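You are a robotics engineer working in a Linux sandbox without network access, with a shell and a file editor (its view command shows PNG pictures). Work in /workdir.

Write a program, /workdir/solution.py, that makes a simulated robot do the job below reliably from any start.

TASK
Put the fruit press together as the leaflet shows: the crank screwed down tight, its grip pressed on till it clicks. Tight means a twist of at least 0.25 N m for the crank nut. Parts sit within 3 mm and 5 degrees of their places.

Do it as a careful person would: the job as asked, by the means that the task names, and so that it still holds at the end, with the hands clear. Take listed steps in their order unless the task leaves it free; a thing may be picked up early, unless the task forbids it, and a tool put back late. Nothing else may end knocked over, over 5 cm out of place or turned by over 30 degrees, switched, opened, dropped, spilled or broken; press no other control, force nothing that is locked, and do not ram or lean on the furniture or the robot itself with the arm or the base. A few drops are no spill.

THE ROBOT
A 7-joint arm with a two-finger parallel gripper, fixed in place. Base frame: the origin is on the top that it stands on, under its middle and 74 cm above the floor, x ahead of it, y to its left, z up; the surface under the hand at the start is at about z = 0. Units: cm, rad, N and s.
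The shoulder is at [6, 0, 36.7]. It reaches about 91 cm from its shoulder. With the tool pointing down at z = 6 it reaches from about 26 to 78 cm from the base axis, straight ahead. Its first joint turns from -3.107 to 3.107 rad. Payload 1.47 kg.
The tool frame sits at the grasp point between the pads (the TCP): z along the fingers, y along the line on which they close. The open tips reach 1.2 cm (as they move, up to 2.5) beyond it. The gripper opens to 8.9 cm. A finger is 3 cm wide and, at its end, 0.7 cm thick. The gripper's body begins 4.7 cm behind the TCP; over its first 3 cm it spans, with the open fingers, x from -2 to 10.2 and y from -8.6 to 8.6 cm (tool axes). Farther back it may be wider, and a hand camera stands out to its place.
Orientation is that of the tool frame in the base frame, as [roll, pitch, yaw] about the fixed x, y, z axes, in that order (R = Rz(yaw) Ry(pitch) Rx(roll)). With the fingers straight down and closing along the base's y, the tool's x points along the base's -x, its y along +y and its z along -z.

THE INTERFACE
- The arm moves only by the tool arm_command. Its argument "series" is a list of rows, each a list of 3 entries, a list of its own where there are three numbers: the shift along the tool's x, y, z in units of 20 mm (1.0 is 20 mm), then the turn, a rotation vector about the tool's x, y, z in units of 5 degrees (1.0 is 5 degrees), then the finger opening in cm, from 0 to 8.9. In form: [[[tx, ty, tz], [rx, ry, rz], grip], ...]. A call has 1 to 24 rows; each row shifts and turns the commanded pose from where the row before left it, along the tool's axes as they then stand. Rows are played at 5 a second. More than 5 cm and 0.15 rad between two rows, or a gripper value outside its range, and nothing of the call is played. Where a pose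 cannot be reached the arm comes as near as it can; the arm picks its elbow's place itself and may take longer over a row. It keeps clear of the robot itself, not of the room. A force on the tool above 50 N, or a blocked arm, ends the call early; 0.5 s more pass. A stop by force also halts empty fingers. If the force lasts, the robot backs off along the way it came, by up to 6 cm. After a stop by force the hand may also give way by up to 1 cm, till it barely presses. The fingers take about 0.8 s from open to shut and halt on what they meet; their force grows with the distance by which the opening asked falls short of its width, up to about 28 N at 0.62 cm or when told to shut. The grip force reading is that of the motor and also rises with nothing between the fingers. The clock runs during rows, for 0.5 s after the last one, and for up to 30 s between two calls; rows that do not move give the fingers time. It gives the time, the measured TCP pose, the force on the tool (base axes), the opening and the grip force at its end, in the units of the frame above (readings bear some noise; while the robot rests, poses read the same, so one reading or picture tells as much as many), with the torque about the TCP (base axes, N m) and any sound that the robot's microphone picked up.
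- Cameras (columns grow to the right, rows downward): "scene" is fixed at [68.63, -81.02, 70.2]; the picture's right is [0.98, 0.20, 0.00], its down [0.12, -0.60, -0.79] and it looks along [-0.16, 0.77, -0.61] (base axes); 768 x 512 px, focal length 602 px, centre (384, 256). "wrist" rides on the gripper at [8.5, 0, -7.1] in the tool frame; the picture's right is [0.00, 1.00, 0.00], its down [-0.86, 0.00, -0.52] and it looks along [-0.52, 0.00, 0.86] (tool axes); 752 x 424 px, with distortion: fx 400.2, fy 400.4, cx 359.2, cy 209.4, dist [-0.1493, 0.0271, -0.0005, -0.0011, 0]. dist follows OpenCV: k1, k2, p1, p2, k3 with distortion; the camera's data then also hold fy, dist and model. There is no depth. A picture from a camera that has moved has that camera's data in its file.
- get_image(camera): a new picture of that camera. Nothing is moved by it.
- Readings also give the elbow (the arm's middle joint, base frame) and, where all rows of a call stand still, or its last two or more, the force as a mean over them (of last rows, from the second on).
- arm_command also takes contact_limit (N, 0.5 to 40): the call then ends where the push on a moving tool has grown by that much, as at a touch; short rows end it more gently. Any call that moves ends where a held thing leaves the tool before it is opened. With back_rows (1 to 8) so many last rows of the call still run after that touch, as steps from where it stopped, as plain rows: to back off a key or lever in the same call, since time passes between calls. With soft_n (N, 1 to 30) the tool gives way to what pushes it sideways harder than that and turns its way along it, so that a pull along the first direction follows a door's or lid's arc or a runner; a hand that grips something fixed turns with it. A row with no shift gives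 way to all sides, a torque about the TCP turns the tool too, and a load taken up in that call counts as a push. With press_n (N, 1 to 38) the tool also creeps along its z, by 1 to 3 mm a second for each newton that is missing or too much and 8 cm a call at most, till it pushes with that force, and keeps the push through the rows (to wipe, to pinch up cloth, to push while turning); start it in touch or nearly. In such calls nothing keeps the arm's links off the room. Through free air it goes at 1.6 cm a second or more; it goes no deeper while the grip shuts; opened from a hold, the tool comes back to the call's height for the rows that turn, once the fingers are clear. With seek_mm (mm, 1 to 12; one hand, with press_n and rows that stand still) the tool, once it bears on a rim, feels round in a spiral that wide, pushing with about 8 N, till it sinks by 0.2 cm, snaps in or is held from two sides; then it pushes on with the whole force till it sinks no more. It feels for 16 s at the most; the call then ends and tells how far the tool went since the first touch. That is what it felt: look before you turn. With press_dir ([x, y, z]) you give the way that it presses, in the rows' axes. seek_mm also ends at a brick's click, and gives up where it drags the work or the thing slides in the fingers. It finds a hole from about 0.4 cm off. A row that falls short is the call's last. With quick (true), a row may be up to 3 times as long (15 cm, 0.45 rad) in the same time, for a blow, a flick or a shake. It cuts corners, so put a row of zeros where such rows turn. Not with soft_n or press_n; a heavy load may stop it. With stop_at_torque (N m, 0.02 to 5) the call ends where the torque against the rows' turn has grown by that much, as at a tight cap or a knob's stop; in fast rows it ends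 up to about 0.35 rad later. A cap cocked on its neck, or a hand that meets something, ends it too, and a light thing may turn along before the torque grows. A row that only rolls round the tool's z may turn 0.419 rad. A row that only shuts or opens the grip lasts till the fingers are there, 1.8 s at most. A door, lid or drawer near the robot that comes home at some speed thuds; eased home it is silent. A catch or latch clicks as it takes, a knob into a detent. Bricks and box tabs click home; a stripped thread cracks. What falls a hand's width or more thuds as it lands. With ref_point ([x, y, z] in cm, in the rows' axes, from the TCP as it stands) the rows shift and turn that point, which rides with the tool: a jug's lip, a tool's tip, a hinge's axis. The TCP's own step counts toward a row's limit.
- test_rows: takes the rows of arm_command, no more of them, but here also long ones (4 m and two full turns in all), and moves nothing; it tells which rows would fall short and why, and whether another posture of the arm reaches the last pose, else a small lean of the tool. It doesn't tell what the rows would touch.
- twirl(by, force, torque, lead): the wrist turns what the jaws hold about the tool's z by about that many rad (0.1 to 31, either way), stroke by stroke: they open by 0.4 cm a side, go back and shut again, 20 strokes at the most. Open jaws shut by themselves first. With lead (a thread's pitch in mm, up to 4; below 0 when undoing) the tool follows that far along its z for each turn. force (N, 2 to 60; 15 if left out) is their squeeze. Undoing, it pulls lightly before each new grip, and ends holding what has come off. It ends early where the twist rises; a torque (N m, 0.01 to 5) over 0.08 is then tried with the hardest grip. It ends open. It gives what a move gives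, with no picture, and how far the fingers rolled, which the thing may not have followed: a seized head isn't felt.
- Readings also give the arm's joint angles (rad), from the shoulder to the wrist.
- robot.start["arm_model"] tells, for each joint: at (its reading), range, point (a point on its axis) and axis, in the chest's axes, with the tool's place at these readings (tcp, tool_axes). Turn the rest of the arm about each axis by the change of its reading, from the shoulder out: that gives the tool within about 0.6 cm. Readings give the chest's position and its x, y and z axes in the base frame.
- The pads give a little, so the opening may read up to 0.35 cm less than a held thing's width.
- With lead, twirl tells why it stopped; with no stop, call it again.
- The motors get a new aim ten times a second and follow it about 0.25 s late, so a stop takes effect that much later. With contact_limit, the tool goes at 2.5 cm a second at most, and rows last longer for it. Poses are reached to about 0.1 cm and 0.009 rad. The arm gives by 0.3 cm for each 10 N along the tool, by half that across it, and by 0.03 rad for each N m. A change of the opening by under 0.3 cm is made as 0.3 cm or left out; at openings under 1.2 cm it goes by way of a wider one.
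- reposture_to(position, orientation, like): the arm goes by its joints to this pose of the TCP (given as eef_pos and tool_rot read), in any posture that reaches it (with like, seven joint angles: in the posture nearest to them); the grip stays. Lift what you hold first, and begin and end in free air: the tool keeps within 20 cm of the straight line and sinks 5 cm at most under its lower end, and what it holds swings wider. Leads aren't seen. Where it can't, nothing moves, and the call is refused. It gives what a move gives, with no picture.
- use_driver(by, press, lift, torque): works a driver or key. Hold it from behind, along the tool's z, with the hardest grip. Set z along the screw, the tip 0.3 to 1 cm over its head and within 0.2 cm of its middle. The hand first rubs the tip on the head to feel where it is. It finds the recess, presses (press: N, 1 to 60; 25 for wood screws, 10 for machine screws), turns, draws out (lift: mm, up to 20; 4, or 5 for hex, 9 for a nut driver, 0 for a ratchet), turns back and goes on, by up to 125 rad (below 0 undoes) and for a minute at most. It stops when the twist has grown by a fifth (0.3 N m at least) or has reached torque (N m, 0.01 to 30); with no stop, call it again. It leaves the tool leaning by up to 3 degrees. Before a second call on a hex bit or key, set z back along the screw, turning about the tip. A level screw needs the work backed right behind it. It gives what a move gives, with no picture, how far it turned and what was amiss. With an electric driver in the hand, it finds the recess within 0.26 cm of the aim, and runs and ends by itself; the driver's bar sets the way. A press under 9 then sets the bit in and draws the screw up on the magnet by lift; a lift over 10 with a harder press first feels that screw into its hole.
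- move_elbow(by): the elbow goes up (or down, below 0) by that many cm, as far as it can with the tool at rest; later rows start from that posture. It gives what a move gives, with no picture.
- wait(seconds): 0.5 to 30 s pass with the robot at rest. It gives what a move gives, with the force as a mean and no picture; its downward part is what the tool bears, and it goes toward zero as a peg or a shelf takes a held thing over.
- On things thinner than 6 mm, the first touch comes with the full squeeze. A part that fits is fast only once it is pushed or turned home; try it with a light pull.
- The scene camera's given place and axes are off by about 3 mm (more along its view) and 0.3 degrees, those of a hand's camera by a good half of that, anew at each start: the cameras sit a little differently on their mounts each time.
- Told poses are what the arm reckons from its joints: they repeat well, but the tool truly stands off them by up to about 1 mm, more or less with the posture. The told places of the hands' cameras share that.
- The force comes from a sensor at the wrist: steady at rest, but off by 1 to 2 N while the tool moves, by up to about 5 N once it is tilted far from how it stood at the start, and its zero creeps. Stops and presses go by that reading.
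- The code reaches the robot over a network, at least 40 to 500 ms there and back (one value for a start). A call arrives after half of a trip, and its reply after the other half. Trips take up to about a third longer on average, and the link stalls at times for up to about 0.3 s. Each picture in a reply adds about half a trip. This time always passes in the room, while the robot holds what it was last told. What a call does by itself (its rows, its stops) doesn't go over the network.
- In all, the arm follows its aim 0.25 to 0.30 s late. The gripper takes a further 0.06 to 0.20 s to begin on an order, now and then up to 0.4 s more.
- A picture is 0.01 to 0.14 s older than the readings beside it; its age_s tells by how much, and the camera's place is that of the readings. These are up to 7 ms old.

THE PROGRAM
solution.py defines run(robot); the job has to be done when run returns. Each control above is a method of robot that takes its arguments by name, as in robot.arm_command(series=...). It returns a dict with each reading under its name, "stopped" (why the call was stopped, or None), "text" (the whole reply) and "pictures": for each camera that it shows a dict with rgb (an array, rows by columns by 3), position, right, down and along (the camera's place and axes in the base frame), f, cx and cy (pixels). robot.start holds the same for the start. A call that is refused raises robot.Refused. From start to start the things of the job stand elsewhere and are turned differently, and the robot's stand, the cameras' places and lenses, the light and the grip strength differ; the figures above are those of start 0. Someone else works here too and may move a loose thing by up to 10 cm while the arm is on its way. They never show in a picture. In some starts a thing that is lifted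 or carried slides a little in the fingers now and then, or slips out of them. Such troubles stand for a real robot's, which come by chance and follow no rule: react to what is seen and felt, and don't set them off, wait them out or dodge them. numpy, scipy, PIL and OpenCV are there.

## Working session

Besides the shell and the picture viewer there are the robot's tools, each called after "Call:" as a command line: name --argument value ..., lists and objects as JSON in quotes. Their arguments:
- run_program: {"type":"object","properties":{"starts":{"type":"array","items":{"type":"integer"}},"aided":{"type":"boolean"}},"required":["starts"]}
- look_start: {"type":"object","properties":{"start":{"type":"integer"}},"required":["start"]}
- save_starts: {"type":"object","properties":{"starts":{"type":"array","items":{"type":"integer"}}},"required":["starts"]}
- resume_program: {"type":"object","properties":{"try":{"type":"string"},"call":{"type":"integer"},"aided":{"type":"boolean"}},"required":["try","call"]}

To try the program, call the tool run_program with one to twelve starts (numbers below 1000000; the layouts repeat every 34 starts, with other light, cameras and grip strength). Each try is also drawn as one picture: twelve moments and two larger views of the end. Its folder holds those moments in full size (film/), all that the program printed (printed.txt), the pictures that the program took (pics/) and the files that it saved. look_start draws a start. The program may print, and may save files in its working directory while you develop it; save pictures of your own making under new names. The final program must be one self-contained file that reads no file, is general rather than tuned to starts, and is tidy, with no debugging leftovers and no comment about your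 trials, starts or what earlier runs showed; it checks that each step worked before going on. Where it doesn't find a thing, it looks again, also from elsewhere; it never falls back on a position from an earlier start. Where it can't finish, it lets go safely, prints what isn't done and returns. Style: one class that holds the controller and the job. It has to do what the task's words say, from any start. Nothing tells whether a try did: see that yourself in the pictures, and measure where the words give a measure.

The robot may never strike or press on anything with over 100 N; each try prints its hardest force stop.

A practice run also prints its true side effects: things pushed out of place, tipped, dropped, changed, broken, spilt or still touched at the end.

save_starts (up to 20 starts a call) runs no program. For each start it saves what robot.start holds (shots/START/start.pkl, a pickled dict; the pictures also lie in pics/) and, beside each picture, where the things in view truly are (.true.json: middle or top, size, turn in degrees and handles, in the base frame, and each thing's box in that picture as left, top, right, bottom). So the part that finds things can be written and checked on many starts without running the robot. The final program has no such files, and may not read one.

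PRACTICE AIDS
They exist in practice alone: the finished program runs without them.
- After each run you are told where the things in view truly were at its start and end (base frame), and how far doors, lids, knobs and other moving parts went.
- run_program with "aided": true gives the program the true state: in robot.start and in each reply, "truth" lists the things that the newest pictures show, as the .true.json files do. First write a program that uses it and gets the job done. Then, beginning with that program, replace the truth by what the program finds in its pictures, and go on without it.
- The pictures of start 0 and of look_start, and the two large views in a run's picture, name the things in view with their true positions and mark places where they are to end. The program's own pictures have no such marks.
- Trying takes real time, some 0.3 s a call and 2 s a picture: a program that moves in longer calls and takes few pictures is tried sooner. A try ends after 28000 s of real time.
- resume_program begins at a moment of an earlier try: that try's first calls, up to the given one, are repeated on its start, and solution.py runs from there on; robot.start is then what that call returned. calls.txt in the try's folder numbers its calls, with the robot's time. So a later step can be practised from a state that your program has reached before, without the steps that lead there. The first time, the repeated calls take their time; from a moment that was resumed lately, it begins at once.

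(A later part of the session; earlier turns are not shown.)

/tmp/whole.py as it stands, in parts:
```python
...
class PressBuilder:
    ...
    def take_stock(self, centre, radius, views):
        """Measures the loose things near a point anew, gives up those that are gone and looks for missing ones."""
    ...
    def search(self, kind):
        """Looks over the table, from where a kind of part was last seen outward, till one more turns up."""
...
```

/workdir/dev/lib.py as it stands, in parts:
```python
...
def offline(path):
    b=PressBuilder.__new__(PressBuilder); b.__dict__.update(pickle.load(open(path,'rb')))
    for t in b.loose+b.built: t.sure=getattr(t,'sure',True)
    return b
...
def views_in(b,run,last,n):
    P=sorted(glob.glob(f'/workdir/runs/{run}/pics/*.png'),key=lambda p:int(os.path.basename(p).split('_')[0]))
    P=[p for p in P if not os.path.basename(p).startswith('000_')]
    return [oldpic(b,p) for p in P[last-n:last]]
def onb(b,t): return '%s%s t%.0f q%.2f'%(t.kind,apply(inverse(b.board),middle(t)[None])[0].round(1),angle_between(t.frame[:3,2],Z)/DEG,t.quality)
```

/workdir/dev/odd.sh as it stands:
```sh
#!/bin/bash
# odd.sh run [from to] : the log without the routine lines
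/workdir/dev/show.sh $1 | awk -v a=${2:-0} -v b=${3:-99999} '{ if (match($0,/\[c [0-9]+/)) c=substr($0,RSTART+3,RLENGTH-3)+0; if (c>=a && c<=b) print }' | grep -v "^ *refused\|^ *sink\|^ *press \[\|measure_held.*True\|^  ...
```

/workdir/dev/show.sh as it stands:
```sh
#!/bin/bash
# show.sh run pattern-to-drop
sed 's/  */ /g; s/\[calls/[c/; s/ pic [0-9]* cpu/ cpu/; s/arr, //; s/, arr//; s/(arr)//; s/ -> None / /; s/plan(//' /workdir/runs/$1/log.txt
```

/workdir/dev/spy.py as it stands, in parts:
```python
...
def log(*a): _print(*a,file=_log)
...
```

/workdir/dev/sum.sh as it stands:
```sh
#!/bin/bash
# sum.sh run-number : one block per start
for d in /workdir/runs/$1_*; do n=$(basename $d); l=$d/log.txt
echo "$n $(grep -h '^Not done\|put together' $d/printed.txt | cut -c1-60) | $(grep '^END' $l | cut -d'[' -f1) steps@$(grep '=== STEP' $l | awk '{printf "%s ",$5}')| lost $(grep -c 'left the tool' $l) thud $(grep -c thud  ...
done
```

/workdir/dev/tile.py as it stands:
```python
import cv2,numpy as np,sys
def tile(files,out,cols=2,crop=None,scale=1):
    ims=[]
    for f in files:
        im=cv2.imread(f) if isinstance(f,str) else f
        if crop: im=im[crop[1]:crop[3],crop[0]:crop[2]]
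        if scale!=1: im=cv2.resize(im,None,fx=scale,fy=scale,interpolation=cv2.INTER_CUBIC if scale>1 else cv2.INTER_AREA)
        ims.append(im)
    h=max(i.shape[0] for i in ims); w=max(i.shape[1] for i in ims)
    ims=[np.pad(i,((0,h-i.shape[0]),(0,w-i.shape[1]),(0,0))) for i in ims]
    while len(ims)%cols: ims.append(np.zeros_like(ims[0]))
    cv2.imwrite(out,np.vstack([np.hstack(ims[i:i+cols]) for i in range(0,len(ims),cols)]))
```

Call:
run_program --starts '[4,7,8,9,10,11,12,13,14,15,16,17]'

```text
start 4: the program ran to its end; ended at 2178 s after 926 calls; force stops 0; side effects: none; picture: runs/030_start4/film.png
truly, at the start (base frame, cm): oak stave middle [45.4, 4.5, 3.5], turned -35.0 degrees; oak stave middle [39.6, 9.8, 1.9], turned 157.0 degrees; oak stave middle [47.8, 0.6, 1.9], turned 173.0 degrees; oak stave middle [53.4, -10.4, 0.5], turned 54.0 degrees; oak stave middle [24.8, -11.1, 1.9], turned -81.0 degrees; oak stave middle [34.4, -9.7, 3.6], turned 116.0 degrees; oak stave middle [31.5, 10.8, 1.9], turned 101.0 degrees; oak stave middle [46.4, -32.1, 1.9], turned 162.0 degrees; slotted ring middle [17.7, -53.5, 2.0], turned -105.0 degrees; pressing plunger middle [42.4, -66.0, 7.0], turned -70.0 degrees; spacer block middle [22.1, -68.4, 2.9], turned -121.0 degrees; thrust washer middle [22.2, -15.6, 1.8], turned 122.0 degrees; crank nut middle [41.9, -53.0, 2.7], turned 172.0 degrees; crank grip middle [14.1, -13.6, 2.1], turned -179.0 degrees
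truly, at the end (base frame, cm): oak stave middle [35.5, -30.0, 10.2], turned -89.0 degrees; oak stave middle [26.1, -26.1, 10.2], turned -135.0 degrees; oak stave middle [49.3, -1.4, 1.4], turned 180.0 degrees; oak stave middle [30.0, -24.5, 10.2], turned 180.0 degrees; oak stave middle [30.0, -35.5, 10.2], turned 0.0 degrees; oak stave middle [33.9, -26.1, 10.2], turned -45.0 degrees; oak stave middle [33.9, -33.9, 10.2], turned -135.0 degrees; oak stave middle [24.5, -30.0, 10.2], turned 90.0 degrees; slotted ring middle [17.7, -53.5, 2.0], turned -105.0 degrees; pressing plunger middle [42.4, -66.0, 7.0], turned -70.0 degrees; spacer block middle [22.1, -68.4, 2.9], turned -121.0 degrees; thrust washer middle [22.2, -15.6, 1.8], turned 122.0 degrees; crank nut middle [41.9, -53.0, 2.7], turned 172.0 degrees; crank grip middle [14.1, -13.6, 2.1], turned -179.0 degrees; fruit press board middle [32.5, -30.0, 1.6], turned -90.0 degrees; press pan middle [28.7, -30.0, 11.1], turned -90.0 degrees
Not done: the other four staves, the ring, the plunger, the spacer, the washer, the crank nut, the grip, checking that the crank is still tight, the last look over all parts

start 7: the program ran to its end; ended at 1943 s after 949 calls; force stops 0; side effects: none; picture: runs/030_start7/film.png
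truly, at the start (base frame, cm): oak stave middle [26.0, 25.9, 3.3], turned -15.0 degrees; oak stave middle [32.4, 24.0, 1.9], turned -128.0 degrees; oak stave middle [36.8, 16.9, 1.9], turned 55.0 degrees; oak stave middle [37.4, 33.6, 1.2], turned 46.0 degrees; oak stave middle [29.0, 41.2, 5.3], turned 105.0 degrees; oak stave middle [20.0, 35.2, 1.9], turned 133.0 degrees; oak stave middle [21.1, 18.7, 1.9], turned 69.0 degrees; oak stave middle [58.5, 8.4, 1.9], turned -142.0 degrees; slotted ring middle [47.3, -24.7, 1.9], turned 81.0 degrees; pressing plunger middle [76.6, -23.7, 7.0], turned -27.0 degrees; spacer block middle [59.6, -32.4, 2.9], turned -53.0 degrees; thrust washer middle [24.9, 13.6, 1.8], turned 90.0 degrees; crank nut middle [61.6, -5.5, 2.7], turned 82.0 degrees; crank grip middle [23.9, 3.4, 2.6], turned -107.0 degrees; press pan middle [41.5, -0.9, 11.1], turned -45.0 degrees; fruit press board middle [44.2, 1.8, 1.6], turned -45.0 degrees
truly, at the end (base frame, cm): oak stave middle [46.3, -3.9, 10.2], turned -135.0 degrees; oak stave middle [32.4, 24.0, 1.9], turned -128.0 degrees; oak stave middle [36.9, 0.0, 10.2], turned -90.0 degrees; oak stave middle [38.6, -3.9, 10.2], turned 135.0 degrees; oak stave middle [42.4, 5.6, 10.2], turned 0.0 degrees; oak stave middle [46.3, 3.9, 10.2], turned 135.0 degrees; oak stave middle [47.9, 0.0, 10.2], turned -91.0 degrees; oak stave middle [58.5, 8.4, 1.9], turned -142.0 degrees; slotted ring middle [47.2, -24.7, 1.9], turned 81.0 degrees; pressing plunger middle [76.6, -23.7, 7.0], turned -27.0 degrees; spacer block middle [59.6, -32.4, 2.9], turned -53.0 degrees; thrust washer middle [24.9, 13.6, 1.8], turned 90.0 degrees; crank nut middle [61.6, -5.5, 2.7], turned 82.0 degrees; crank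 grip middle [23.9, 3.4, 2.6], turned -107.0 degrees; press pan middle [41.5, -0.9, 11.1], turned -45.0 degrees; fruit press board middle [44.2, 1.8, 1.6], turned -45.0 degrees
Not done: the other four staves, the ring, the plunger, the spacer, the washer, the crank nut, the grip, checking that the crank is still tight, the last look over all parts

start 8: the program ran to its end; ended at 3108 s after 1535 calls; force stops 0; side effects: none; picture: runs/030_start8/film.png
truly, at the start (base frame, cm): oak stave middle [28.5, 9.1, 1.9], turned 179.0 degrees; oak stave middle [36.5, -5.5, 3.3], turned -82.0 degrees; oak stave middle [29.9, -2.4, 1.9], turned 176.0 degrees; oak stave middle [43.3, 0.1, 3.6], turned 95.0 degrees; oak stave middle [50.5, -4.4, 0.5], turned 180.0 degrees; oak stave middle [43.9, 11.6, 1.9], turned 93.0 degrees; oak stave middle [36.2, 0.2, 3.4], turned -72.0 degrees; oak stave middle [45.5, -35.5, 1.9], turned 174.0 degrees; slotted ring middle [25.1, -55.0, 2.0], turned 149.0 degrees; pressing plunger middle [36.4, -75.4, 6.4], turned -152.0 degrees; spacer block middle [20.5, -71.9, 2.9], turned -22.0 degrees; thrust washer middle [16.9, -12.6, 1.8], turned 21.0 degrees; crank nut middle [44.4, -53.4, 2.7], turned -69.0 degrees; crank grip middle [26.3, -16.9, 2.6], turned 68.0 degrees; press pan middle [28.7, -30.0, 11.1], turned -90.0 degrees; fruit press board middle [32.5, -30.0, 1.6], turned -90.0 degrees
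truly, at the end (base frame, cm): oak stave middle [30.1, -24.5, 10.2], turned 0.0 degrees; oak stave middle [30.0, -35.5, 10.2], turned 179.0 degrees; oak stave middle [26.1, -34.0, 10.2], turned 135.0 degrees; oak stave middle [33.9, -26.2, 10.2], turned 135.0 degrees; oak stave middle [24.5, -30.1, 10.2], turned 90.0 degrees; oak stave middle [33.9, -33.9, 10.2], turned 45.0 degrees; oak stave middle [35.5, -30.1, 10.2], turned -90.0 degrees; oak stave middle [26.2, -26.1, 10.2], turned -136.0 degrees; slotted ring middle [30.1, -30.1, 14.5], turned 180.0 degrees; pressing plunger middle [30.0, -30.1, 10.4], turned -46.0 degrees; spacer block middle [30.0, -30.0, 17.5], turned -42.0 degrees; thrust washer middle [30.0, -30.1, 19.4], turned 128.0 degrees; crank nut middle [29.5, -28.2, 22.0], turned 106.0 degrees; crank grip middle [28.3, -24.1, 24.4], turned 76.0 degrees; press pan middle [28.7, -30.0, 11.1], turned -90.0 degrees; fruit press board middle [32.5, -30.0, 1.6], turned -90.0 degrees
The press is put together.

start 9: the program ran to its end; ended at 1571 s after 866 calls; force stops 0; side effects: none; picture: runs/030_start9/film.png
truly, at the start (base frame, cm): oak stave middle [38.8, 6.7, 2.9], turned -7.0 degrees; oak stave middle [39.2, -4.4, 6.7], turned 30.0 degrees; oak stave middle [47.8, -1.4, 1.9], turned -171.0 degrees; oak stave middle [39.3, 4.6, 1.9], turned -14.0 degrees; oak stave middle [41.4, 8.9, 3.9], turned -69.0 degrees; oak stave middle [29.5, -1.2, 2.8], turned -7.0 degrees; oak stave middle [28.0, -6.6, 1.9], turned 156.0 degrees; oak stave middle [46.8, -28.2, 1.9], turned -142.0 degrees; slotted ring middle [19.1, -51.3, 2.0], turned -99.0 degrees; pressing plunger middle [31.3, -76.2, 6.3], turned 39.0 degrees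; spacer block middle [20.2, -64.2, 2.9], turned 83.0 degrees; thrust washer middle [15.3, -8.5, 1.2], turned 100.0 degrees; crank nut middle [37.7, -61.9, 2.7], turned -169.0 degrees; crank grip middle [20.7, -5.3, 2.6], turned 104.0 degrees; press pan middle [28.7, -30.0, 11.1], turned -90.0 degrees; fruit press board middle [32.5, -30.0, 1.6], turned -90.0 degrees
truly, at the end (base frame, cm): oak stave middle [33.8, -33.9, 10.2], turned -135.0 degrees; oak stave middle [33.8, -26.1, 10.2], turned -45.0 degrees; oak stave middle [26.0, -33.9, 10.2], turned 135.0 degrees; oak stave middle [24.5, -30.0, 10.2], turned 90.0 degrees; oak stave middle [30.0, -35.5, 10.2], turned -179.0 degrees; oak stave middle [26.1, -26.1, 10.2], turned -135.0 degrees; oak stave middle [30.0, -24.5, 10.2], turned -180.0 degrees; oak stave middle [35.5, -30.0, 10.2], turned -90.0 degrees; slotted ring middle [29.9, -30.0, 14.5], turned -45.0 degrees; pressing plunger middle [29.9, -30.1, 10.4], turned -23.0 degrees; spacer block middle [30.0, -30.1, 17.5], turned 137.0 degrees; thrust washer middle [9.7, -11.2, 0.4], turned 98.0 degrees; crank nut middle [37.7, -61.9, 2.7], turned -169.0 degrees; crank grip middle [7.8, -40.1, 1.2], turned -16.0 degrees; press pan middle [28.7, -30.0, 11.1], turned -90.0 degrees; fruit press board middle [32.5, -30.0, 1.6], turned -90.0 degrees
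Not done: the washer, the crank nut, the grip, checking that the crank is still tight, the last look over all parts

start 10: the program did not end by itself; ended at 68 s after 42 calls; force stops 0; side effects: none; picture: runs/030_start10/film.png
truly, at the start (base frame, cm): oak stave middle [57.6, -47.7, 2.5], turned 22.0 degrees; oak stave middle [70.4, -49.5, 1.3], turned -90.0 degrees; oak stave middle [58.9, -38.2, 6.7], turned 126.0 degrees; oak stave middle [64.9, -38.0, 6.7], turned -21.0 degrees; oak stave middle [79.8, -38.8, 1.9], turned -103.0 degrees; oak stave middle [76.8, -42.4, 3.6], turned 0.0 degrees; oak stave middle [57.9, -24.8, 1.9], turned 155.0 degrees; oak stave middle [53.3, -45.4, 1.9], turned 12.0 degrees; slotted ring middle [19.4, -20.5, 2.0], turned 73.0 degrees; pressing plunger middle [2.3, -35.6, 7.0], turned -152.0 degrees; spacer block middle [5.9, -22.8, 2.9], turned -139.0 degrees; thrust washer middle [62.6, -22.3, 1.8], turned -38.0 degrees; crank nut middle [17.2, -37.7, 2.7], turned 2.0 degrees; crank grip middle [60.8, -13.1, 1.2], turned 105.0 degrees; press pan middle [40.0, -28.7, 11.1], turned -180.0 degrees; fruit press board middle [40.0, -32.5, 1.6], turned -180.0 degrees
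truly, at the end (base frame, cm): oak stave middle [57.6, -47.7, 2.5], turned 22.0 degrees; oak stave middle [70.4, -49.5, 1.3], turned -90.0 degrees; oak stave middle [58.9, -38.2, 6.7], turned 126.0 degrees; oak stave middle [64.9, -38.0, 6.7], turned -21.0 degrees; oak stave middle [79.8, -38.8, 1.9], turned -103.0 degrees; oak stave middle [76.8, -42.4, 3.6], turned 0.0 degrees; oak stave middle [57.9, -24.8, 1.9], turned 155.0 degrees; oak stave middle [53.3, -45.4, 1.9], turned 12.0 degrees; slotted ring middle [19.4, -20.5, 2.0], turned 73.0 degrees; pressing plunger middle [2.3, -35.6, 7.0], turned -152.0 degrees; spacer block middle [5.9, -22.8, 2.9], turned -139.0 degrees; thrust washer middle [62.6, -22.3, 1.8], turned -38.0 degrees; crank nut middle [17.2, -37.7, 2.7], turned 2.0 degrees; crank grip middle [60.8, -13.1, 1.2], turned 105.0 degrees; fruit press leaflet middle [11.1, -60.0, 13.3], turned -180.0 degrees; press pan middle [40.0, -28.7, 11.1], turned -180.0 degrees

start 11: the program ran to its end; ended at 1849 s after 1041 calls; force stops 0; side effects: none; picture: runs/030_start11/film.png
truly, at the start (base frame, cm): oak stave middle [31.2, 10.9, 1.9], turned 54.0 degrees; oak stave middle [13.2, 32.6, 1.2], turned -45.0 degrees; oak stave middle [22.5, 37.2, 2.7], turned -31.0 degrees; oak stave middle [27.8, 26.8, 1.9], turned 46.0 degrees; oak stave middle [21.5, 19.9, 1.9], turned 26.0 degrees; oak stave middle [37.7, 17.8, 1.9], turned -141.0 degrees; oak stave middle [27.6, 42.2, 5.3], turned 122.0 degrees; oak stave middle [54.2, 17.9, 5.3], turned -160.0 degrees; slotted ring middle [53.0, -15.3, 2.0], turned 139.0 degrees; pressing plunger middle [74.4, -21.3, 7.0], turned 102.0 degrees; spacer block middle [61.2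, -26.1, 2.9], turned -57.0 degrees; thrust washer middle [14.6, 22.2, 1.8], turned -48.0 degrees; crank nut middle [66.3, -6.4, 2.7], turned -168.0 degrees; crank grip middle [17.7, 8.2, 2.6], turned -43.0 degrees; press pan middle [41.5, -0.9, 11.1], turned -45.0 degrees; fruit press board middle [44.2, 1.8, 1.6], turned -45.0 degrees
truly, at the end (base frame, cm): oak stave middle [38.5, 3.9, 10.2], turned -135.0 degrees; oak stave middle [42.4, -5.5, 10.2], turned 0.0 degrees; oak stave middle [46.3, 3.8, 10.2], turned -45.0 degrees; oak stave middle [38.5, -3.9, 10.2], turned -46.0 degrees; oak stave middle [36.9, 0.0, 10.2], turned -90.0 degrees; oak stave middle [47.8, 0.0, 10.2], turned -90.0 degrees; oak stave middle [46.2, -3.9, 10.2], turned 45.0 degrees; oak stave middle [42.4, 5.5, 10.2], turned 180.0 degrees; slotted ring middle [42.4, 0.0, 14.5], turned 180.0 degrees; pressing plunger middle [42.4, 0.0, 10.4], turned -168.0 degrees; spacer block middle [42.3, -0.1, 17.5], turned -34.0 degrees; thrust washer middle [42.3, 0.0, 19.4], turned -156.0 degrees; crank nut middle [43.8, -1.2, 22.0], turned -41.0 degrees; crank grip middle [47.0, -4.1, 24.4], turned -140.0 degrees; press pan middle [41.4, -0.9, 11.1], turned -45.0 degrees; fruit press board middle [44.2, 1.8, 1.6], turned -45.0 degrees
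The press is put together.

start 12: the program did not end by itself; ended at 85 s after 55 calls; force stops 0; side effects: none; picture: runs/030_start12/film.png
truly, at the start (base frame, cm): oak stave middle [27.2, 19.3, 2.7], turned 44.0 degrees; oak stave middle [27.2, 23.4, 1.9], turned -49.0 degrees; oak stave middle [31.4, 27.0, 3.1], turned 30.0 degrees; oak stave middle [3.8, 26.4, 1.9], turned 24.0 degrees; oak stave middle [12.8, 32.5, 3.1], turned 66.0 degrees; oak stave middle [18.1, 37.2, 3.6], turned 117.0 degrees; oak stave middle [18.8, 33.8, 1.9], turned 105.0 degrees; oak stave middle [39.7, 38.2, 1.9], turned 35.0 degrees; slotted ring middle [66.9, 18.6, 2.0], turned -85.0 degrees; pressing plunger middle [82.6, 35.8, 7.0], turned -3.0 degrees; spacer block middle [85.2, 19.7, 2.9], turned -63.0 degrees; thrust washer middle [22.8, 12.3, 1.8], turned 53.0 degrees; crank nut middle [59.9, 41.6, 2.7], turned -173.0 degrees; crank grip middle [29.0, 8.8, 2.1], turned -141.0 degrees; press pan middle [45.0, 23.7, 11.1], turned 0.0 degrees
truly, at the end (base frame, cm): oak stave middle [27.2, 19.3, 2.7], turned 44.0 degrees; oak stave middle [27.2, 23.4, 1.9], turned -49.0 degrees; oak stave middle [31.4, 27.0, 3.1], turned 30.0 degrees; oak stave middle [3.8, 26.4, 1.9], turned 24.0 degrees; oak stave middle [12.8, 32.5, 3.1], turned 66.0 degrees; oak stave middle [18.1, 37.2, 3.6], turned 117.0 degrees; oak stave middle [18.8, 33.8, 1.9], turned 105.0 degrees; oak stave middle [39.7, 38.2, 1.9], turned 35.0 degrees; slotted ring middle [66.9, 18.6, 2.0], turned -85.0 degrees; pressing plunger middle [82.6, 35.8, 7.0], turned -3.0 degrees; spacer block middle [85.2, 19.7, 2.9], turned -63.0 degrees; thrust washer middle [22.8, 12.3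, 1.8], turned 53.0 degrees; crank nut middle [59.9, 41.6, 2.7], turned -173.0 degrees; crank grip middle [29.0, 8.8, 2.1], turned -141.0 degrees; press pan middle [45.0, 23.7, 11.1], turned 0.0 degrees; fruit press board middle [45.0, 27.5, 1.6], turned 0.0 degrees

start 13: the program did not end by itself; ended at 74 s after 41 calls; force stops 0; side effects: none; picture: runs/030_start13/film.png
truly, at the start (base frame, cm): oak stave middle [46.9, 5.0, 1.9], turned 180.0 degrees; oak stave middle [37.6, -12.2, 2.6], turned -8.0 degrees; oak stave middle [27.1, -10.2, 2.9], turned -45.0 degrees; oak stave middle [43.9, 11.4, 3.1], turned -108.0 degrees; oak stave middle [40.0, 3.4, 1.9], turned 175.0 degrees; oak stave middle [28.3, -11.3, 1.9], turned 20.0 degrees; oak stave middle [35.9, -17.2, 1.9], turned 121.0 degrees; oak stave middle [51.6, -12.7, 5.3], turned 57.0 degrees; slotted ring middle [26.2, -52.9, 2.0], turned -136.0 degrees; pressing plunger middle [35.8, -74.8, 6.5], turned -42.0 degrees; spacer block middle [20.6, -69.5, 2.9], turned -50.0 degrees; thrust washer middle [17.3, -8.0, 1.8], turned 145.0 degrees; crank nut middle [45.9, -44.1, 2.7], turned 100.0 degrees; crank grip middle [26.2, 0.2, 2.6], turned 119.0 degrees
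truly, at the end (base frame, cm): oak stave middle [46.9, 5.0, 1.9], turned 180.0 degrees; oak stave middle [37.6, -12.2, 2.6], turned -8.0 degrees; oak stave middle [43.9, 11.4, 3.1], turned -108.0 degrees; oak stave middle [40.0, 3.4, 1.9], turned 175.0 degrees; oak stave middle [28.3, -11.3, 1.9], turned 20.0 degrees; oak stave middle [35.9, -17.2, 1.9], turned 121.0 degrees; oak stave middle [51.6, -12.7, 5.3], turned 57.0 degrees; slotted ring middle [26.2, -52.9, 2.0], turned -136.0 degrees; pressing plunger middle [35.8, -74.8, 6.5], turned -42.0 degrees; spacer block middle [20.6, -69.5, 2.9], turned -50.0 degrees; crank nut middle [45.9, -44.1, 2.7], turned 100.0 degrees; press pan middle [28.7, -30.0, 11.1], turned -90.0 degrees; fruit press board middle [32.5, -30.0, 1.6], turned -90.0 degrees

start 14: the program ran to its end; ended at 1660 s after 917 calls; force stops 0; side effects: none; picture: runs/030_start14/film.png
truly, at the start (base frame, cm): oak stave middle [36.8, 10.9, 6.7], turned -104.0 degrees; oak stave middle [35.7, 25.5, 1.9], turned -104.0 degrees; oak stave middle [34.9, -8.2, 3.0], turned 30.0 degrees; oak stave middle [37.3, -7.7, 1.9], turned 131.0 degrees; oak stave middle [26.8, 6.8, 1.9], turned -168.0 degrees; oak stave middle [32.0, -0.3, 2.6], turned -3.0 degrees; oak stave middle [33.6, 11.0, 3.3], turned 160.0 degrees; oak stave middle [62.2, -4.6, 1.9], turned -5.0 degrees; slotted ring middle [55.5, -37.2, 2.0], turned 131.0 degrees; pressing plunger middle [78.2, -28.8, 7.0], turned 165.0 degrees; spacer block middle [66.9, -49.2, 2.9], turned 90.0 degrees; thrust washer middle [25.7, -10.3, 1.4], turned -72.0 degrees; crank nut middle [72.9, -19.6, 2.7], turned 57.0 degrees; crank grip middle [30.0, -19.5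, 1.2], turned -131.0 degrees; press pan middle [48.6, -15.1, 11.1], turned -45.0 degrees; fruit press board middle [51.3, -12.4, 1.6], turned -45.0 degrees
truly, at the end (base frame, cm): oak stave middle [49.5, -8.6, 10.2], turned -1.0 degrees; oak stave middle [35.7, 25.5, 1.9], turned -104.0 degrees; oak stave middle [55.0, -14.1, 10.2], turned -90.0 degrees; oak stave middle [45.6, -10.2, 10.2], turned -135.0 degrees; oak stave middle [44.0, -14.1, 10.2], turned -90.0 degrees; oak stave middle [53.4, -18.0, 10.2], turned -135.0 degrees; oak stave middle [53.4, -10.2, 10.2], turned 136.0 degrees; oak stave middle [62.2, -4.6, 1.9], turned -5.0 degrees; slotted ring middle [55.5, -37.2, 2.0], turned 131.0 degrees; pressing plunger middle [78.2, -28.8, 7.0], turned 165.0 degrees; spacer block middle [66.9, -49.2, 2.9], turned 90.0 degrees; thrust washer middle [25.7, -10.3, 1.4], turned -73.0 degrees; crank nut middle [72.9, -19.6, 2.7], turned 57.0 degrees; crank grip middle [30.0, -19.5, 1.2], turned -131.0 degrees
Not done: the other four staves, the ring, the plunger, the spacer, the washer, the crank nut, the grip, checking that the crank is still tight, the last look over all parts

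start 15: the program ran to its end; ended at 1893 s after 1037 calls; force stops 0; side effects: none; picture: runs/030_start15/film.png
truly, at the start (base frame, cm): oak stave middle [26.9, 14.5, 3.6], turned 17.0 degrees; oak stave middle [39.0, 8.3, 1.9], turned 51.0 degrees; oak stave middle [28.7, 18.5, 1.9], turned -148.0 degrees; oak stave middle [39.7, 23.8, 5.3], turned -171.0 degrees; oak stave middle [26.3, 6.1, 1.9], turned -119.0 degrees; oak stave middle [33.5, -1.4, 1.9], turned 78.0 degrees; oak stave middle [30.4, 25.0, 6.7], turned -110.0 degrees; oak stave middle [55.0, 13.6, 5.3], turned -123.0 degrees; slotted ring middle [61.7, -40.1, 2.0], turned 137.0 degrees; pressing plunger middle [82.9, -28.0, 7.0], turned -51.0 degrees; spacer block middle [74.0, -48.9, 2.9], turned -67.0 degrees; thrust washer middle [23.3, -10.1, 0.4], turned 73.0 degrees; crank nut middle [68.7, -17.2, 2.7], turned 31.0 degrees; crank grip middle [36.8, -8.3, 2.6], turned -104.0 degrees; press pan middle [48.6, -15.1, 11.1], turned -45.0 degrees; fruit press board middle [51.3, -12.4, 1.6], turned -45.0 degrees
truly, at the end (base frame, cm): oak stave middle [53.3, -18.1, 10.2], turned -135.0 degrees; oak stave middle [49.4, -19.6, 10.2], turned -1.0 degrees; oak stave middle [45.6, -18.0, 10.2], turned 135.0 degrees; oak stave middle [53.3, -10.3, 10.2], turned 135.0 degrees; oak stave middle [44.0, -14.1, 10.2], turned -90.0 degrees; oak stave middle [54.9, -14.1, 10.2], turned 90.0 degrees; oak stave middle [45.6, -10.3, 10.2], turned -136.0 degrees; oak stave middle [49.4, -8.7, 10.2], turned 180.0 degrees; slotted ring middle [49.4, -14.1, 14.5], turned 135.0 degrees; pressing plunger middle [49.4, -14.1, 10.4], turned -39.0 degrees; spacer block middle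 [49.4, -14.2, 17.5], turned -79.0 degrees; thrust washer middle [49.4, -14.2, 19.4], turned -156.0 degrees; crank nut middle [47.6, -13.8, 22.0], turned 170.0 degrees; crank grip middle [43.3, -13.0, 24.4], turned -164.0 degrees; press pan middle [48.5, -15.1, 11.1], turned -45.0 degrees; fruit press board middle [51.3, -12.3, 1.6], turned -45.0 degrees
The press is put together.

start 16: the program ran to its end; ended at 1751 s after 1026 calls; force stops 0; side effects: none; picture: runs/030_start16/film.png
truly, at the start (base frame, cm): oak stave middle [37.6, 2.2, 3.6], turned -33.0 degrees; oak stave middle [31.9, 0.9, 1.9], turned -150.0 degrees; oak stave middle [22.7, 19.9, 1.7], turned -104.0 degrees; oak stave middle [28.1, 25.8, 5.3], turned 140.0 degrees; oak stave middle [46.0, -0.7, 1.9], turned 37.0 degrees; oak stave middle [36.1, 9.3, 3.2], turned -14.0 degrees; oak stave middle [49.5, 13.8, 1.6], turned 78.0 degrees; oak stave middle [66.6, -2.2, 5.3], turned -104.0 degrees; slotted ring middle [54.2, -39.1, 1.8], turned -12.0 degrees; pressing plunger middle [79.2, -35.2, 7.0], turned 83.0 degrees; spacer block middle [69.3, -51.7, 2.9], turned -158.0 degrees; thrust washer middle [34.1, -7.3, 1.8], turned -31.0 degrees; crank nut middle [63.4, -20.9, 2.7], turned 51.0 degrees; crank grip middle [23.4, -5.7, 2.6], turned 130.0 degrees
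truly, at the end (base frame, cm): oak stave middle [53.4, -10.2, 10.2], turned -44.0 degrees; oak stave middle [55.0, -14.1, 10.2], turned -90.0 degrees; oak stave middle [45.6, -10.2, 10.2], turned -134.0 degrees; oak stave middle [49.5, -8.6, 10.2], turned -1.0 degrees; oak stave middle [44.0, -14.1, 10.2], turned -90.0 degrees; oak stave middle [53.3, -18.0, 10.2], turned -135.0 degrees; oak stave middle [45.6, -18.0, 10.2], turned -46.0 degrees; oak stave middle [49.4, -19.6, 10.2], turned 180.0 degrees; slotted ring middle [49.4, -14.1, 14.5], turned 0.0 degrees; pressing plunger middle [49.5, -14.1, 10.4], turned 108.0 degrees; spacer block middle [49.4, -14.0, 17.5], turned 166.0 degrees; thrust washer middle [49.4, -14.1, 19.4], turned 0.0 degrees; crank nut middle [49.2, -16.0, 22.0], turned -98.0 degrees; crank grip middle [48.6, -20.2, 24.4], turned 109.0 degrees; press pan middle [48.5, -15.0, 11.1], turned -45.0 degrees; fruit press board middle [51.3, -12.4, 1.6], turned -45.0 degrees
The press is put together.

start 17: the program ran to its end; ended at 1510 s after 860 calls; force stops 0; side effects: none; picture: runs/030_start17/film.png
truly, at the start (base frame, cm): oak stave middle [56.9, -0.1, 0.5], turned -68.0 degrees; oak stave middle [28.3, 8.8, 2.9], turned 170.0 degrees; oak stave middle [30.7, 21.4, 1.9], turned -29.0 degrees; oak stave middle [49.9, 8.8, 1.5], turned -157.0 degrees; oak stave middle [28.5, 6.8, 1.9], turned 178.0 degrees; oak stave middle [39.7, 26.0, 0.5], turned 93.0 degrees; oak stave middle [38.7, 17.9, 1.9], turned -19.0 degrees; oak stave middle [51.8, -24.6, 5.3], turned 22.0 degrees; slotted ring middle [22.8, -41.1, 2.0], turned -36.0 degrees; pressing plunger middle [40.7, -37.3, 7.0], turned -111.0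 degrees; spacer block middle [21.6, -55.7, 2.9], turned -96.0 degrees; thrust washer middle [17.6, 2.2, 1.8], turned -106.0 degrees; crank nut middle [29.3, -65.9, 1.3], turned 162.0 degrees; crank grip middle [23.5, -5.0, 2.6], turned -111.0 degrees; press pan middle [28.7, -20.0, 11.1], turned -90.0 degrees; fruit press board middle [32.5, -20.0, 1.6], turned -90.0 degrees
truly, at the end (base frame, cm): oak stave middle [24.5, -20.0, 10.2], turned 90.0 degrees; oak stave middle [35.5, -20.0, 10.2], turned -90.0 degrees; oak stave middle [30.0, -25.5, 10.2], turned 0.0 degrees; oak stave middle [26.1, -16.1, 10.2], turned -135.0 degrees; oak stave middle [33.9, -23.9, 10.2], turned -134.0 degrees; oak stave middle [26.1, -23.9, 10.2], turned -45.0 degrees; oak stave middle [30.0, -14.5, 10.2], turned -180.0 degrees; slotted ring middle [30.1, -20.0, 14.5], turned -90.0 degrees; pressing plunger middle [30.1, -20.0, 10.4], turned -152.0 degrees; spacer block middle [30.0, -19.9, 17.5], turned -62.0 degrees; thrust washer middle [29.9, -20.0, 19.4], turned -82.0 degrees; crank nut middle [18.8, -86.1, 1.3], turned 100.0 degrees; crank grip middle [23.5, -5.0, 2.6], turned -111.0 degrees; snake plant middle [56.0, -94.0, 25.0], turned -60.0 degrees
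Not done: the crank nut, the grip, checking that the crank is still tight, the last look over all parts
```

```bash
cd /workdir; dev/sum.sh 030 2>/dev/null; for s in 10 12 13; do echo "--- $s"; ls runs/030_start$s; cat runs/030_start$s/printed.txt | tail -5; tail -4 runs/030_start$s/log.txt | cut -c1-200; done; dmesg 2>/dev/null | tail -5; cat runs/030_start*/log.txt | grep "^ *refused" | sed 's/refused [0-9]* //; s/[-0-9.]\+/N/g' | cut -c1-170 | sort | uniq -c | sort -rn | head
```

```text
030_start10  |  steps@0 32 | lost 0 thud 0 search 0 slide 0 takeF 0 insF 0 confF 0 seek 0 setdown 0 laydown 0 findpress 0 trav 0 crash 0 warn 0
030_start11 The press is put together. | END 1034 1849.3  steps@0 39 62 228 502 532 573 602 693 896 986 1024 1033 | lost 1 thud 0 search 1 slide 2 takeF 1 insF 0 confF 0 seek 3 setdown 2 laydown 0 findpress 0 trav 0 crash 0 warn 0
030_start12  |  steps@0 33 | lost 0 thud 0 search 0 slide 0 takeF 0 insF 0 confF 0 seek 0 setdown 0 laydown 0 findpress 0 trav 0 crash 0 warn 0
030_start13  |  steps@0 32 | lost 0 thud 0 search 0 slide 0 takeF 0 insF 0 confF 0 seek 0 setdown 0 laydown 0 findpress 0 trav 0 crash 0 warn 0
030_start14 Not done: the other four staves, the ring, the plunger, the  | END 911 1660.3  steps@0 30 50 269 910 | lost 0 thud 0 search 0 slide 152 takeF 0 insF 0 confF 0 seek 0 setdown 2 laydown 0 findpress 0 trav 0 crash 0 warn 0
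030_start15 The press is put together. | END 1021 1893.3  steps@0 31 55 334 555 588 631 663 700 894 971 1010 1020 | lost 0 thud 0 search 1 slide 1 takeF 0 insF 0 confF 0 seek 1 setdown 5 laydown 1 findpress 0 trav 5 crash 0 warn 0
030_start16 The press is put together. | END 1020 1750.6  steps@0 32 54 237 520 548 584 616 674 857 968 1008 1019 | lost 1 thud 0 search 2 slide 0 takeF 2 insF 0 confF 0 seek 0 setdown 2 laydown 0 findpress 0 trav 0 crash 0 warn 0
030_start17 Not done: the crank nut, the grip, checking that the crank i | END 856 1509.4  steps@0 35 59 213 505 536 570 602 674 855 | lost 4 thud 1 search 3 slide 13 takeF 4 insF 1 confF 0 seek 6 setdown 2 laydown 1 findpress 0 trav 1 crash 0 warn 0
030_start4 Not done: the other four staves, the ring, the plunger, the  | END 926 2177.6  steps@0 34 62 218 924 | lost 0 thud 0 search 0 slide 28 takeF 0 insF 0 confF 0 seek 0 setdown 1 laydown 0 findpress 0 trav 0 crash 0 warn 0
030_start7 Not done: the other four staves, the ring, the plunger, the  | END 947 1943.1  steps@0 40 63 232 946 | lost 0 thud 0 search 0 slide 162 takeF 0 insF 0 confF 0 seek 4 setdown 1 laydown 0 findpress 0 trav 0 crash 0 warn 0
030_start8 The press is put together. | END 1516 3107.9  steps@0 31 60 267 1017 1073 1108 1139 1170 1352 1469 1506 1515 | lost 3 thud 1 search 4 slide 24 takeF 5 insF 1 confF 0 seek 7 setdown 3 laydown 0 findpress 0 trav 1 crash 0 warn 0
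030_start9 Not done: the washer, the crank nut, the grip, checking that | END 846 1570.7  steps@0 29 54 250 536 567 600 632 845 | lost 0 thud 0 search 0 slide 19 takeF 0 insF 0 confF 0 seek 1 setdown 3 laydown 0 findpress 0 trav 0 crash 0 warn 0
--- 10
calls.txt
film
film.png
log.txt
pics
printed.txt
solution.py
state_s0_0.pkl
state_s1_32.pkl
=== STEP 0 call 0 clock 0
put_aside() -> None [calls 1-0 pic 0 cpu 0] 
=== STEP 1 call 32 clock 43.9
put_aside() -> None [calls 33-32 pic 8 cpu 0] 
--- 12
calls.txt
film
film.png
log.txt
pics
printed.txt
solution.py
state_s0_0.pkl
state_s1_33.pkl
put_aside() -> None [calls 1-0 pic 0 cpu 0] 
=== STEP 1 call 33 clock 46.9
put_aside() -> None [calls 34-33 pic 8 cpu 0] 
inspect([72.98 27.1   2.  ], 27, 38, 3) -> None [calls 34-42 pic 11 cpu 8] 
--- 13
calls.txt
film
film.png
log.txt
pics
printed.txt
solution.py
state_s0_0.pkl
state_s1_32.pkl
=== STEP 0 call 0 clock 0
put_aside() -> None [calls 1-0 pic 0 cpu 0] 
=== STEP 1 call 32 clock 51.6
put_aside() -> None [calls 33-32 pic 8 cpu 0] 
     80    reposture_to it found no way there; nothing moved
```

```bash
cd /workdir; cat > dev/t17.py <<'E'
import resource
exec(open('/workdir/dev/lib.py').read())
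def rss(): return resource.getrusage(resource.RUSAGE_SELF).ru_maxrss//1024
print('import',rss())
run='030_start11'; b=offline(glob.glob(f'runs/{run}/state_s1_*')[0])
import re
L=[re.search(r'inspect\(\[(.*?)\], (\d+), (\d+), (\d+)\).*calls (\d+)-(\d+) pic (\d+)',l) for l in open(f'runs/{run}/log.txt')]
for m in [m for m in L if m][:2]:
    V=views_in(b,run,int(m[7]),int(m[4])); print('views',rss()); t=time.time()
    b.take_stock(np.array(m[1].split(),float),int(m[2]),V); print(rss(),time.time()-t,[onb(b,t) for t in b.loose])
E
python3 dev/t17.py; dev/odd.sh 030_start14 269 | head -70
```

```text
import 111
views 117
416 8.439647197723389 ['ring[18.3 -3.1  1.9] t0 q0.91', 'plunger[37.6  7.6  6.8] t0 q0.83', 'spacer[31.7 -5.   2.9] t1 q0.94', 'nut[21.4 12.4  2.7] t90 q0.71']
views 416
603 8.916846752166748 ['ring[18.3 -3.1  1.9] t0 q0.91', 'plunger[37.6  7.6  6.8] t0 q0.83', 'spacer[31.7 -5.   2.9] t1 q0.94', 'nut[21.4 12.4  2.7] t90 q0.71', 'washer[-35.4  -4.    1.7] t3 q0.71', 'grip[-23.3 -11.7   2.5] t81 q0.73', 'stave[-43.6   2.3   1.1] t90 q0.77', 'stave[-15.7  -0.2   1.9] t90 q0.76', 'stave[-28.9  -0.7   1.8] t90 q0.75', 'stave[-4.7 21.   5.3] t0 q0.74', 'stave[-29.4   8.4   2.2] t90 q0.66', 'stave[-15.2   9.1   1.9] t90 q0.60', 'stave[-40.4  12.1   3. ] t90 q0.60']
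 take(stave g80 w3.3 c3.4 tilt 40/50 open 5.5/5.5)) -> True [c 277-286] 
fit_part(stave, 1.50) -> True [c 270-303] 
 take(stave g56 w3.3 c3.5 tilt 30/60 open 5.5/5.5)) -> True [c 313-324] 
fit_part(stave, 1.50) -> True [c 304-340] 
 plan_transfer(stave[-37.76 18.31 1.95] t90 q0.87) [c 350-349] 
 plan_transfer(stave[-37.76 18.31 1.96] t90 q0.78) [c 350-349] 
 plan_transfer(stave[-37.76 18.31 1.95] t90 q0.87) [c 350-349] 
 plan_transfer(stave[-37.76 18.31 1.95] t90 q0.87) [c 350-349] 
 plan_transfer(stave[-37.76 18.31 1.96] t90 q0.78) [c 350-349] 
 plan_transfer(stave[-37.76 18.31 1.96] t90 q0.78) [c 350-349] 
 plan_slide(stave[-37.76 18.31 1.95] t90 q0.87) [c 350-349] 
 slide(stave[-37.76 18.31 1.95] t90 q0.87) -> False [c 350-349] 
 plan_slide(stave[-37.76 18.31 1.96] t90 q0.78) [c 350-349] 
 slide(stave[-37.76 18.31 1.96] t90 q0.78) -> False [c 350-349] 
 plan_transfer(stave[-37.76 18.31 1.96] t90 q0.78) [c 350-349] 
 plan_transfer(stave[-37.76 18.31 1.96] t90 q0.78) [c 350-349] 
 plan_slide(stave[-37.76 18.31 1.96] t90 q0.78) [c 350-349] 
 slide(stave[-37.76 18.31 1.96] t90 q0.78) -> False [c 350-349] 
 plan_transfer(stave[-37.76 18.32 1.96] t90 q0.81) [c 360-359] 
 plan_transfer(stave[-37.76 18.32 1.96] t90 q0.81) [c 360-359] 
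 plan_transfer(stave[-37.76 18.32 1.96] t90 q0.81) [c 360-359] 
 plan_transfer(stave[-37.76 18.32 1.96] t90 q0.81) [c 360-359] 
 plan_transfer(stave[-37.76 18.32 1.96] t90 q0.81) [c 360-359] 
 plan_transfer(stave[-37.76 18.32 1.96] t90 q0.81) [c 360-359] 
 plan_slide(stave[-37.76 18.32 1.96] t90 q0.81) [c 360-359] 
 slide(stave[-37.76 18.32 1.96] t90 q0.81) -> False [c 360-359] 
 plan_slide(stave[-37.76 18.32 1.96] t90 q0.81) [c 360-359] 
 slide(stave[-37.76 18.32 1.96] t90 q0.81) -> False [c 360-359] 
 plan_transfer(stave[-37.76 18.32 1.96] t90 q0.81) [c 360-359] 
 plan_transfer(stave[-37.76 18.32 1.96] t90 q0.81) [c 360-359] 
 plan_slide(stave[-37.76 18.32 1.96] t90 q0.81) [c 360-359] 
 slide(stave[-37.76 18.32 1.96] t90 q0.81) -> False [c 360-359] 
 plan_slide(stave[-37.75 18.31 1.97] t90 q0.79) [c 370-369] 
 slide(stave[-37.75 18.31 1.97] t90 q0.79) -> False [c 370-369] 
 plan_slide(stave[-37.74 18.3 1.96] t90 q0.78) [c 370-369] 
 slide(stave[-37.74 18.3 1.96] t90 q0.78) -> False [c 370-369] 
 plan_transfer(stave[-37.74 18.3 1.96] t90 q0.78) [c 370-369] 
 plan_transfer(stave[-37.74 18.3 1.96] t90 q0.78) [c 370-369] 
 plan_slide(stave[-37.74 18.3 1.96] t90 q0.78) [c 370-369] 
 slide(stave[-37.74 18.3 1.96] t90 q0.78) -> False [c 370-369] 
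 plan_transfer(stave[-37.74 18.29 1.96] t90 q0.82) [c 379-378] 
 plan_transfer(stave[-37.74 18.29 1.96] t90 q0.82) [c 379-378] 
 plan_transfer(stave[-37.74 18.29 1.96] t90 q0.82) [c 379-378] 
 plan_transfer(stave[-37.74 18.29 1.96] t90 q0.82) [c 379-378] 
 plan_transfer(stave[-37.74 18.29 1.96] t90 q0.82) [c 379-378] 
 plan_transfer(stave[-37.74 18.29 1.96] t90 q0.82) [c 379-378] 
 plan_slide(stave[-37.74 18.29 1.96] t90 q0.82) [c 379-378] 
 slide(stave[-37.74 18.29 1.96] t90 q0.82) -> False [c 379-378] 
 plan_slide(stave[-37.74 18.29 1.96] t90 q0.82) [c 379-378] 
 slide(stave[-37.74 18.29 1.96] t90 q0.82) -> False [c 379-378] 
 plan_transfer(stave[-37.74 18.29 1.96] t90 q0.82) [c 379-378] 
 plan_transfer(stave[-37.74 18.29 1.96] t90 q0.82) [c 379-378] 
 plan_slide(stave[-37.74 18.29 1.96] t90 q0.82) [c 379-378] 
 slide(stave[-37.74 18.29 1.96] t90 q0.82) -> False [c 379-378] 
 plan_transfer(stave[-37.73 18.29 1.95] t90 q0.82) [c 390-389] 
 plan_transfer(stave[-37.73 18.29 1.95] t90 q0.82) [c 390-389] 
 plan_transfer(stave[-37.73 18.29 1.95] t90 q0.82) [c 390-389] 
 plan_slide(stave[-37.73 18.29 1.95] t90 q0.82) [c 390-389] 
 slide(stave[-37.73 18.29 1.95] t90 q0.82) -> False [c 390-389] 
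 plan_transfer(stave[-37.73 18.29 1.95] t90 q0.82) [c 390-389] 
 plan_transfer(stave[-37.73 18.29 1.95] t90 q0.82) [c 390-389] 
 plan_slide(stave[-37.73 18.29 1.95] t90 q0.82) [c 390-389] 
 slide(stave[-37.73 18.29 1.95] t90 q0.82) -> False [c 390-389] 
 plan_transfer(stave[-37.75 18.3 1.95] t90 q0.87) [c 400-399] 
 plan_transfer(stave[-37.75 18.3 1.95] t90 q0.87) [c 400-399] 
 plan_transfer(stave[-37.75 18.3 1.95] t90 q0.87) [c 400-399] 
 plan_slide(stave[-37.75 18.3 1.95] t90 q0.87) [c 400-399] 
 slide(stave[-37.75 18.3 1.95] t90 q0.87) -> False [c 400-399] 
 plan_transfer(stave[-37.75 18.3 1.95] t90 q0.87) [c 400-399] 
 plan_transfer(stave[-37.75 18.3 1.95] t90 q0.87) [c 400-399] 
```

```bash
cd /workdir; for s in 7 4; do echo "=== $s"; dev/odd.sh 030_start$s 218 | grep -v "^ *plan_" | awk '{k=$1" "$2" "$3; if (k!=p) print; p=k}' | head -50; done
```

```text
=== 7
review() -> True [c 221-232] 
=== STEP 3 call 232 clock 499.0
 take(stave g87 w3.3 c4.1 tilt 40/50 open 5.5/5.5)) -> True [c 242-251] 
 call 262 arm_command {'seek_mm': 4, 'press_n': 6} F [0. 0.2 0.4] M [-0.01 0.02 0. ] w 3.28 | stopped in row 3: it sank and bears again, or is held from two sides | ['the
 set_down(1.50) -> True [c 252-264] 
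 take(stave g156 w1.0 c1.3 tilt 20/20 open 3.2/3.2)) -> True [c 275-285] 
fit_part(stave, 1.50) -> True [c 233-297] 
 touch(touch(tilt 20 shift [-1.41 1.41 0. ])) [c 308-313] 
 slide(stave[-27.2 20.28 1.16] t90 q0.88) -> True [c 308-314] 
 slide(stave[-25.97 23.79 0.78] t87 q0.65) -> True [c 327-335] 
 slide(stave[-29.42 23.94 0.5 ] t90 q0.77) -> True [c 348-356] 
 take(stave g85 w3.3 c4.2 tilt 40/50 open 5.5/5.5)) -> True [c 369-380] 
 seen_in False 1 [-0.01 0.28 -0.21] [-2.08 -0.33 -0.04] q0.83
fit_part(stave, 1.50) -> True [c 298-406] 
 slide(stave[-23.99 9.92 1.86] t89 q0.82) -> False [c 413-412] 
 slide(stave[-24. 9.92 1.88] t89 q0.83) -> False [c 413-412] 
 slide(stave[-24.01 9.91 1.9 ] t90 q0.92) -> False [c 422-421] 
 slide(stave[-24.04 9.92 1.85] t90 q0.91) -> False [c 431-430] 
 slide(stave[-24.05 9.93 1.83] t90 q0.91) -> False [c 431-430] 
 slide(stave[-24. 9.9 1.87] t90 q0.93) -> False [c 440-439] 
 slide(stave[-24.02 9.9 1.86] t89 q0.92) -> False [c 440-439] 
 slide(stave[-24.01 9.88 1.9 ] t90 q0.92) -> False [c 449-448] 
 slide(stave[-24.01 9.89 1.91] t90 q0.92) -> False [c 458-457] 
 slide(stave[-24.02 9.9 1.91] t90 q0.92) -> False [c 458-457] 
 slide(stave[-24. 9.91 1.89] t90 q0.89) -> False [c 467-466] 
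 slide(stave[-24.01 9.92 1.89] t90 q0.89) -> False [c 467-466] 
 slide(stave[-24.01 9.91 1.9 ] t90 q0.92) -> False [c 476-475] 
 slide(stave[-24. 9.91 1.91] t90 q0.91) -> False [c 485-484] 
 slide(stave[-24. 9.9 1.9] t90 q0.90) -> False [c 485-484] 
 slide(stave[-24.02 9.9 1.89] t90 q0.93) -> False [c 494-493] 
 slide(stave[-24.01 9.9 1.89] t90 q0.93) -> False [c 494-493] 
 slide(stave[-23.99 9.9 1.91] t90 q0.87) -> False [c 503-502] 
 slide(stave[-24.01 9.91 1.91] t90 q0.90) -> False [c 512-511] 
 slide(stave[-24. 9.91 1.91] t90 q0.90) -> False [c 512-511] 
 slide(stave[-24.02 9.9 1.92] t90 q0.90) -> False [c 521-520] 
 slide(stave[-24.02 9.91 1.92] t90 q0.90) -> False [c 521-520] 
 slide(stave[-24.01 9.9 1.9 ] t90 q0.94) -> False [c 530-529] 
 slide(stave[-24. 9.91 1.88] t90 q0.92) -> False [c 530-529] 
fit_part(stave, 1.50) -> False [c 407-529] 
 slide(stave[-24. 9.91 1.9 ] t90 q0.90) -> False [c 539-538] 
 slide(stave[-24. 9.91 1.88] t90 q0.91) -> False [c 548-547] 
 slide(stave[-24. 9.9 1.89] t90 q0.92) -> False [c 548-547] 
 slide(stave[-24. 9.9 1.88] t90 q0.91) -> False [c 557-556] 
 slide(stave[-24.01 9.91 1.9 ] t90 q0.93) -> False [c 566-565] 
 slide(stave[-24. 9.91 1.89] t90 q0.88) -> False [c 575-574] 
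 slide(stave[-24. 9.9 1.89] t90 q0.91) -> False [c 584-583] 
 slide(stave[-24.01 9.89 1.9 ] t90 q0.90) -> False [c 593-592] 
 slide(stave[-24.01 9.9 1.9 ] t90 q0.90) -> False [c 593-592] 
 slide(stave[-24. 9.91 1.91] t90 q0.91) -> False [c 602-601] 
 slide(stave[-24. 9.9 1.91] t90 q0.92) -> False [c 602-601] 
=== 4
 take(stave g33 w3.3 c3.9 tilt 15/75 open 5.5/5.5)) -> True [c 226-238] 
 set_down(1.50) -> True [c 239-252] 
 take(stave g128 w1.0 c1.4 tilt 20/20 open 3.2/3.2)) -> True [c 263-273] 
 give_way([0.1 0.4 0.2], [-0.05 -0.02 0.02]) [c 284-286] at [-3.89 -4.01 10.33] F [0.6 0. 0.2]
fit_part(stave, 1.50) -> True [c 219-290] 
 take(stave g59 w3.3 c3.4 tilt 30/60 open 5.5/5.5)) -> True [c 298-310] 
 seen_in False 1 [-0.08 0.04 -0.28] [ 0.18 -0.07 0.24] q0.82
fit_part(stave, 1.50) -> True [c 291-336] 
 take(stave g57 w3.3 c3.3 tilt 30/60 open 5.5/5.5)) -> True [c 349-362] 
 seen_in False 1 [ 0.02 0.23 -0.25] [-2.04 0.32 -0.11] q0.87
fit_part(stave, 1.50) -> True [c 337-387] 
 slide(stave[-28.17 20.21 1.92] t89 q0.75) -> True [c 395-405] 
 slide(stave[-28.53 21.63 1.33] t90 q0.92) -> True [c 417-426] 
 slide(stave[-28.75 21.63 1.28] t92 q0.73) -> True [c 437-446] 
 slide(stave[-27.22 20.93 1.32] t90 q0.94) -> True [c 457-466] 
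 slide(stave[-28.6 19.36 0.87] t90 q0.78) -> False [c 477-476] 
 slide(stave[-29.93 22.62 1.3 ] t90 q0.92) -> True [c 488-497] 
 slide(stave[-27.73 21.16 1.39] t90 q0.94) -> True [c 508-517] 
 slide(stave[-28.49 25.4 1.86] t90 q0.74) -> True [c 528-536] 
 slide(stave[-26.06 21.56 1.27] t90 q0.76) -> True [c 547-555] 
 slide(stave[-27.75 20.68 1.12] t90 q0.80) -> True [c 566-575] 
 slide(stave[-29.25 21.04 1.48] t90 q0.91) -> True [c 586-595] 
 slide(stave[-28.52 22.54 1.5 ] t90 q0.91) -> True [c 606-614] 
 slide(stave[-27.21 22.35 1.48] t90 q0.92) -> True [c 625-633] 
 slide(stave[-29.92 20.54 1.5 ] t90 q0.92) -> True [c 644-652] 
fit_part(stave, 1.50) -> False [c 388-652] 
review() -> True [c 653-664] 
 slide(stave[-30.38 19.73 1.53] t90 q0.93) -> True [c 674-683] 
 slide(stave[-31. 21.47 1.33] t90 q0.78) -> True [c 694-703] 
 slide(stave[-29.98 20.47 1.49] t90 q0.90) -> True [c 715-723] 
 slide(stave[-29.38 21.07 1.43] t90 q0.90) -> True [c 734-742] 
 touch(touch(tilt 20 shift [0. 6. 0.])) [c 753-759] 
 slide(stave[-28.63 19.45 1.98] t90 q0.72) -> True [c 753-760] 
 touch(touch(tilt 20 shift [2.3 5.54 0. ])) [c 771-777] 
 slide(stave[-28.65 19.41 2.01] t90 q0.72) -> True [c 771-778] 
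 touch(touch(tilt 20 shift [6.36 6.36 0. ])) [c 789-795] 
 slide(stave[-28.69 19.42 1.98] t90 q0.71) -> True [c 789-796] 
 touch(touch(tilt 20 shift [-6.36 6.36 0. ])) [c 807-813] 
 slide(stave[-28.68 19.41 1.97] t90 q0.72) -> True [c 807-814] 
 touch(touch(tilt 20 shift [-6.36 6.36 0. ])) [c 825-831] 
 slide(stave[-28.62 19.41 1.98] t90 q0.71) -> True [c 825-832] 
 touch(touch(tilt 20 shift [3.44 8.31 0. ])) [c 843-849] 
 slide(stave[-28.71 19.48 1.95] t90 q0.71) -> True [c 843-850] 
 touch(touch(tilt 20 shift [-8.31 3.44 0. ])) [c 861-867] 
 slide(stave[-28.68 19.49 1.94] t90 q0.72) -> True [c 861-868] 
 touch(touch(tilt 40 shift [-4.97 12.01 0. ])) [c 879-885] 
 slide(stave[-28.72 19.47 1.95] t90 q0.70) -> True [c 879-886] 
 touch(touch(tilt 40 shift [-4.97 12.01 0. ])) [c 898-904] 
 slide(stave[-28.67 19.49 1.91] t90 q0.72) -> True [c 898-905] 
 touch(touch(tilt 20 shift [-6.36 6.36 0. ])) [c 917-923] 
```

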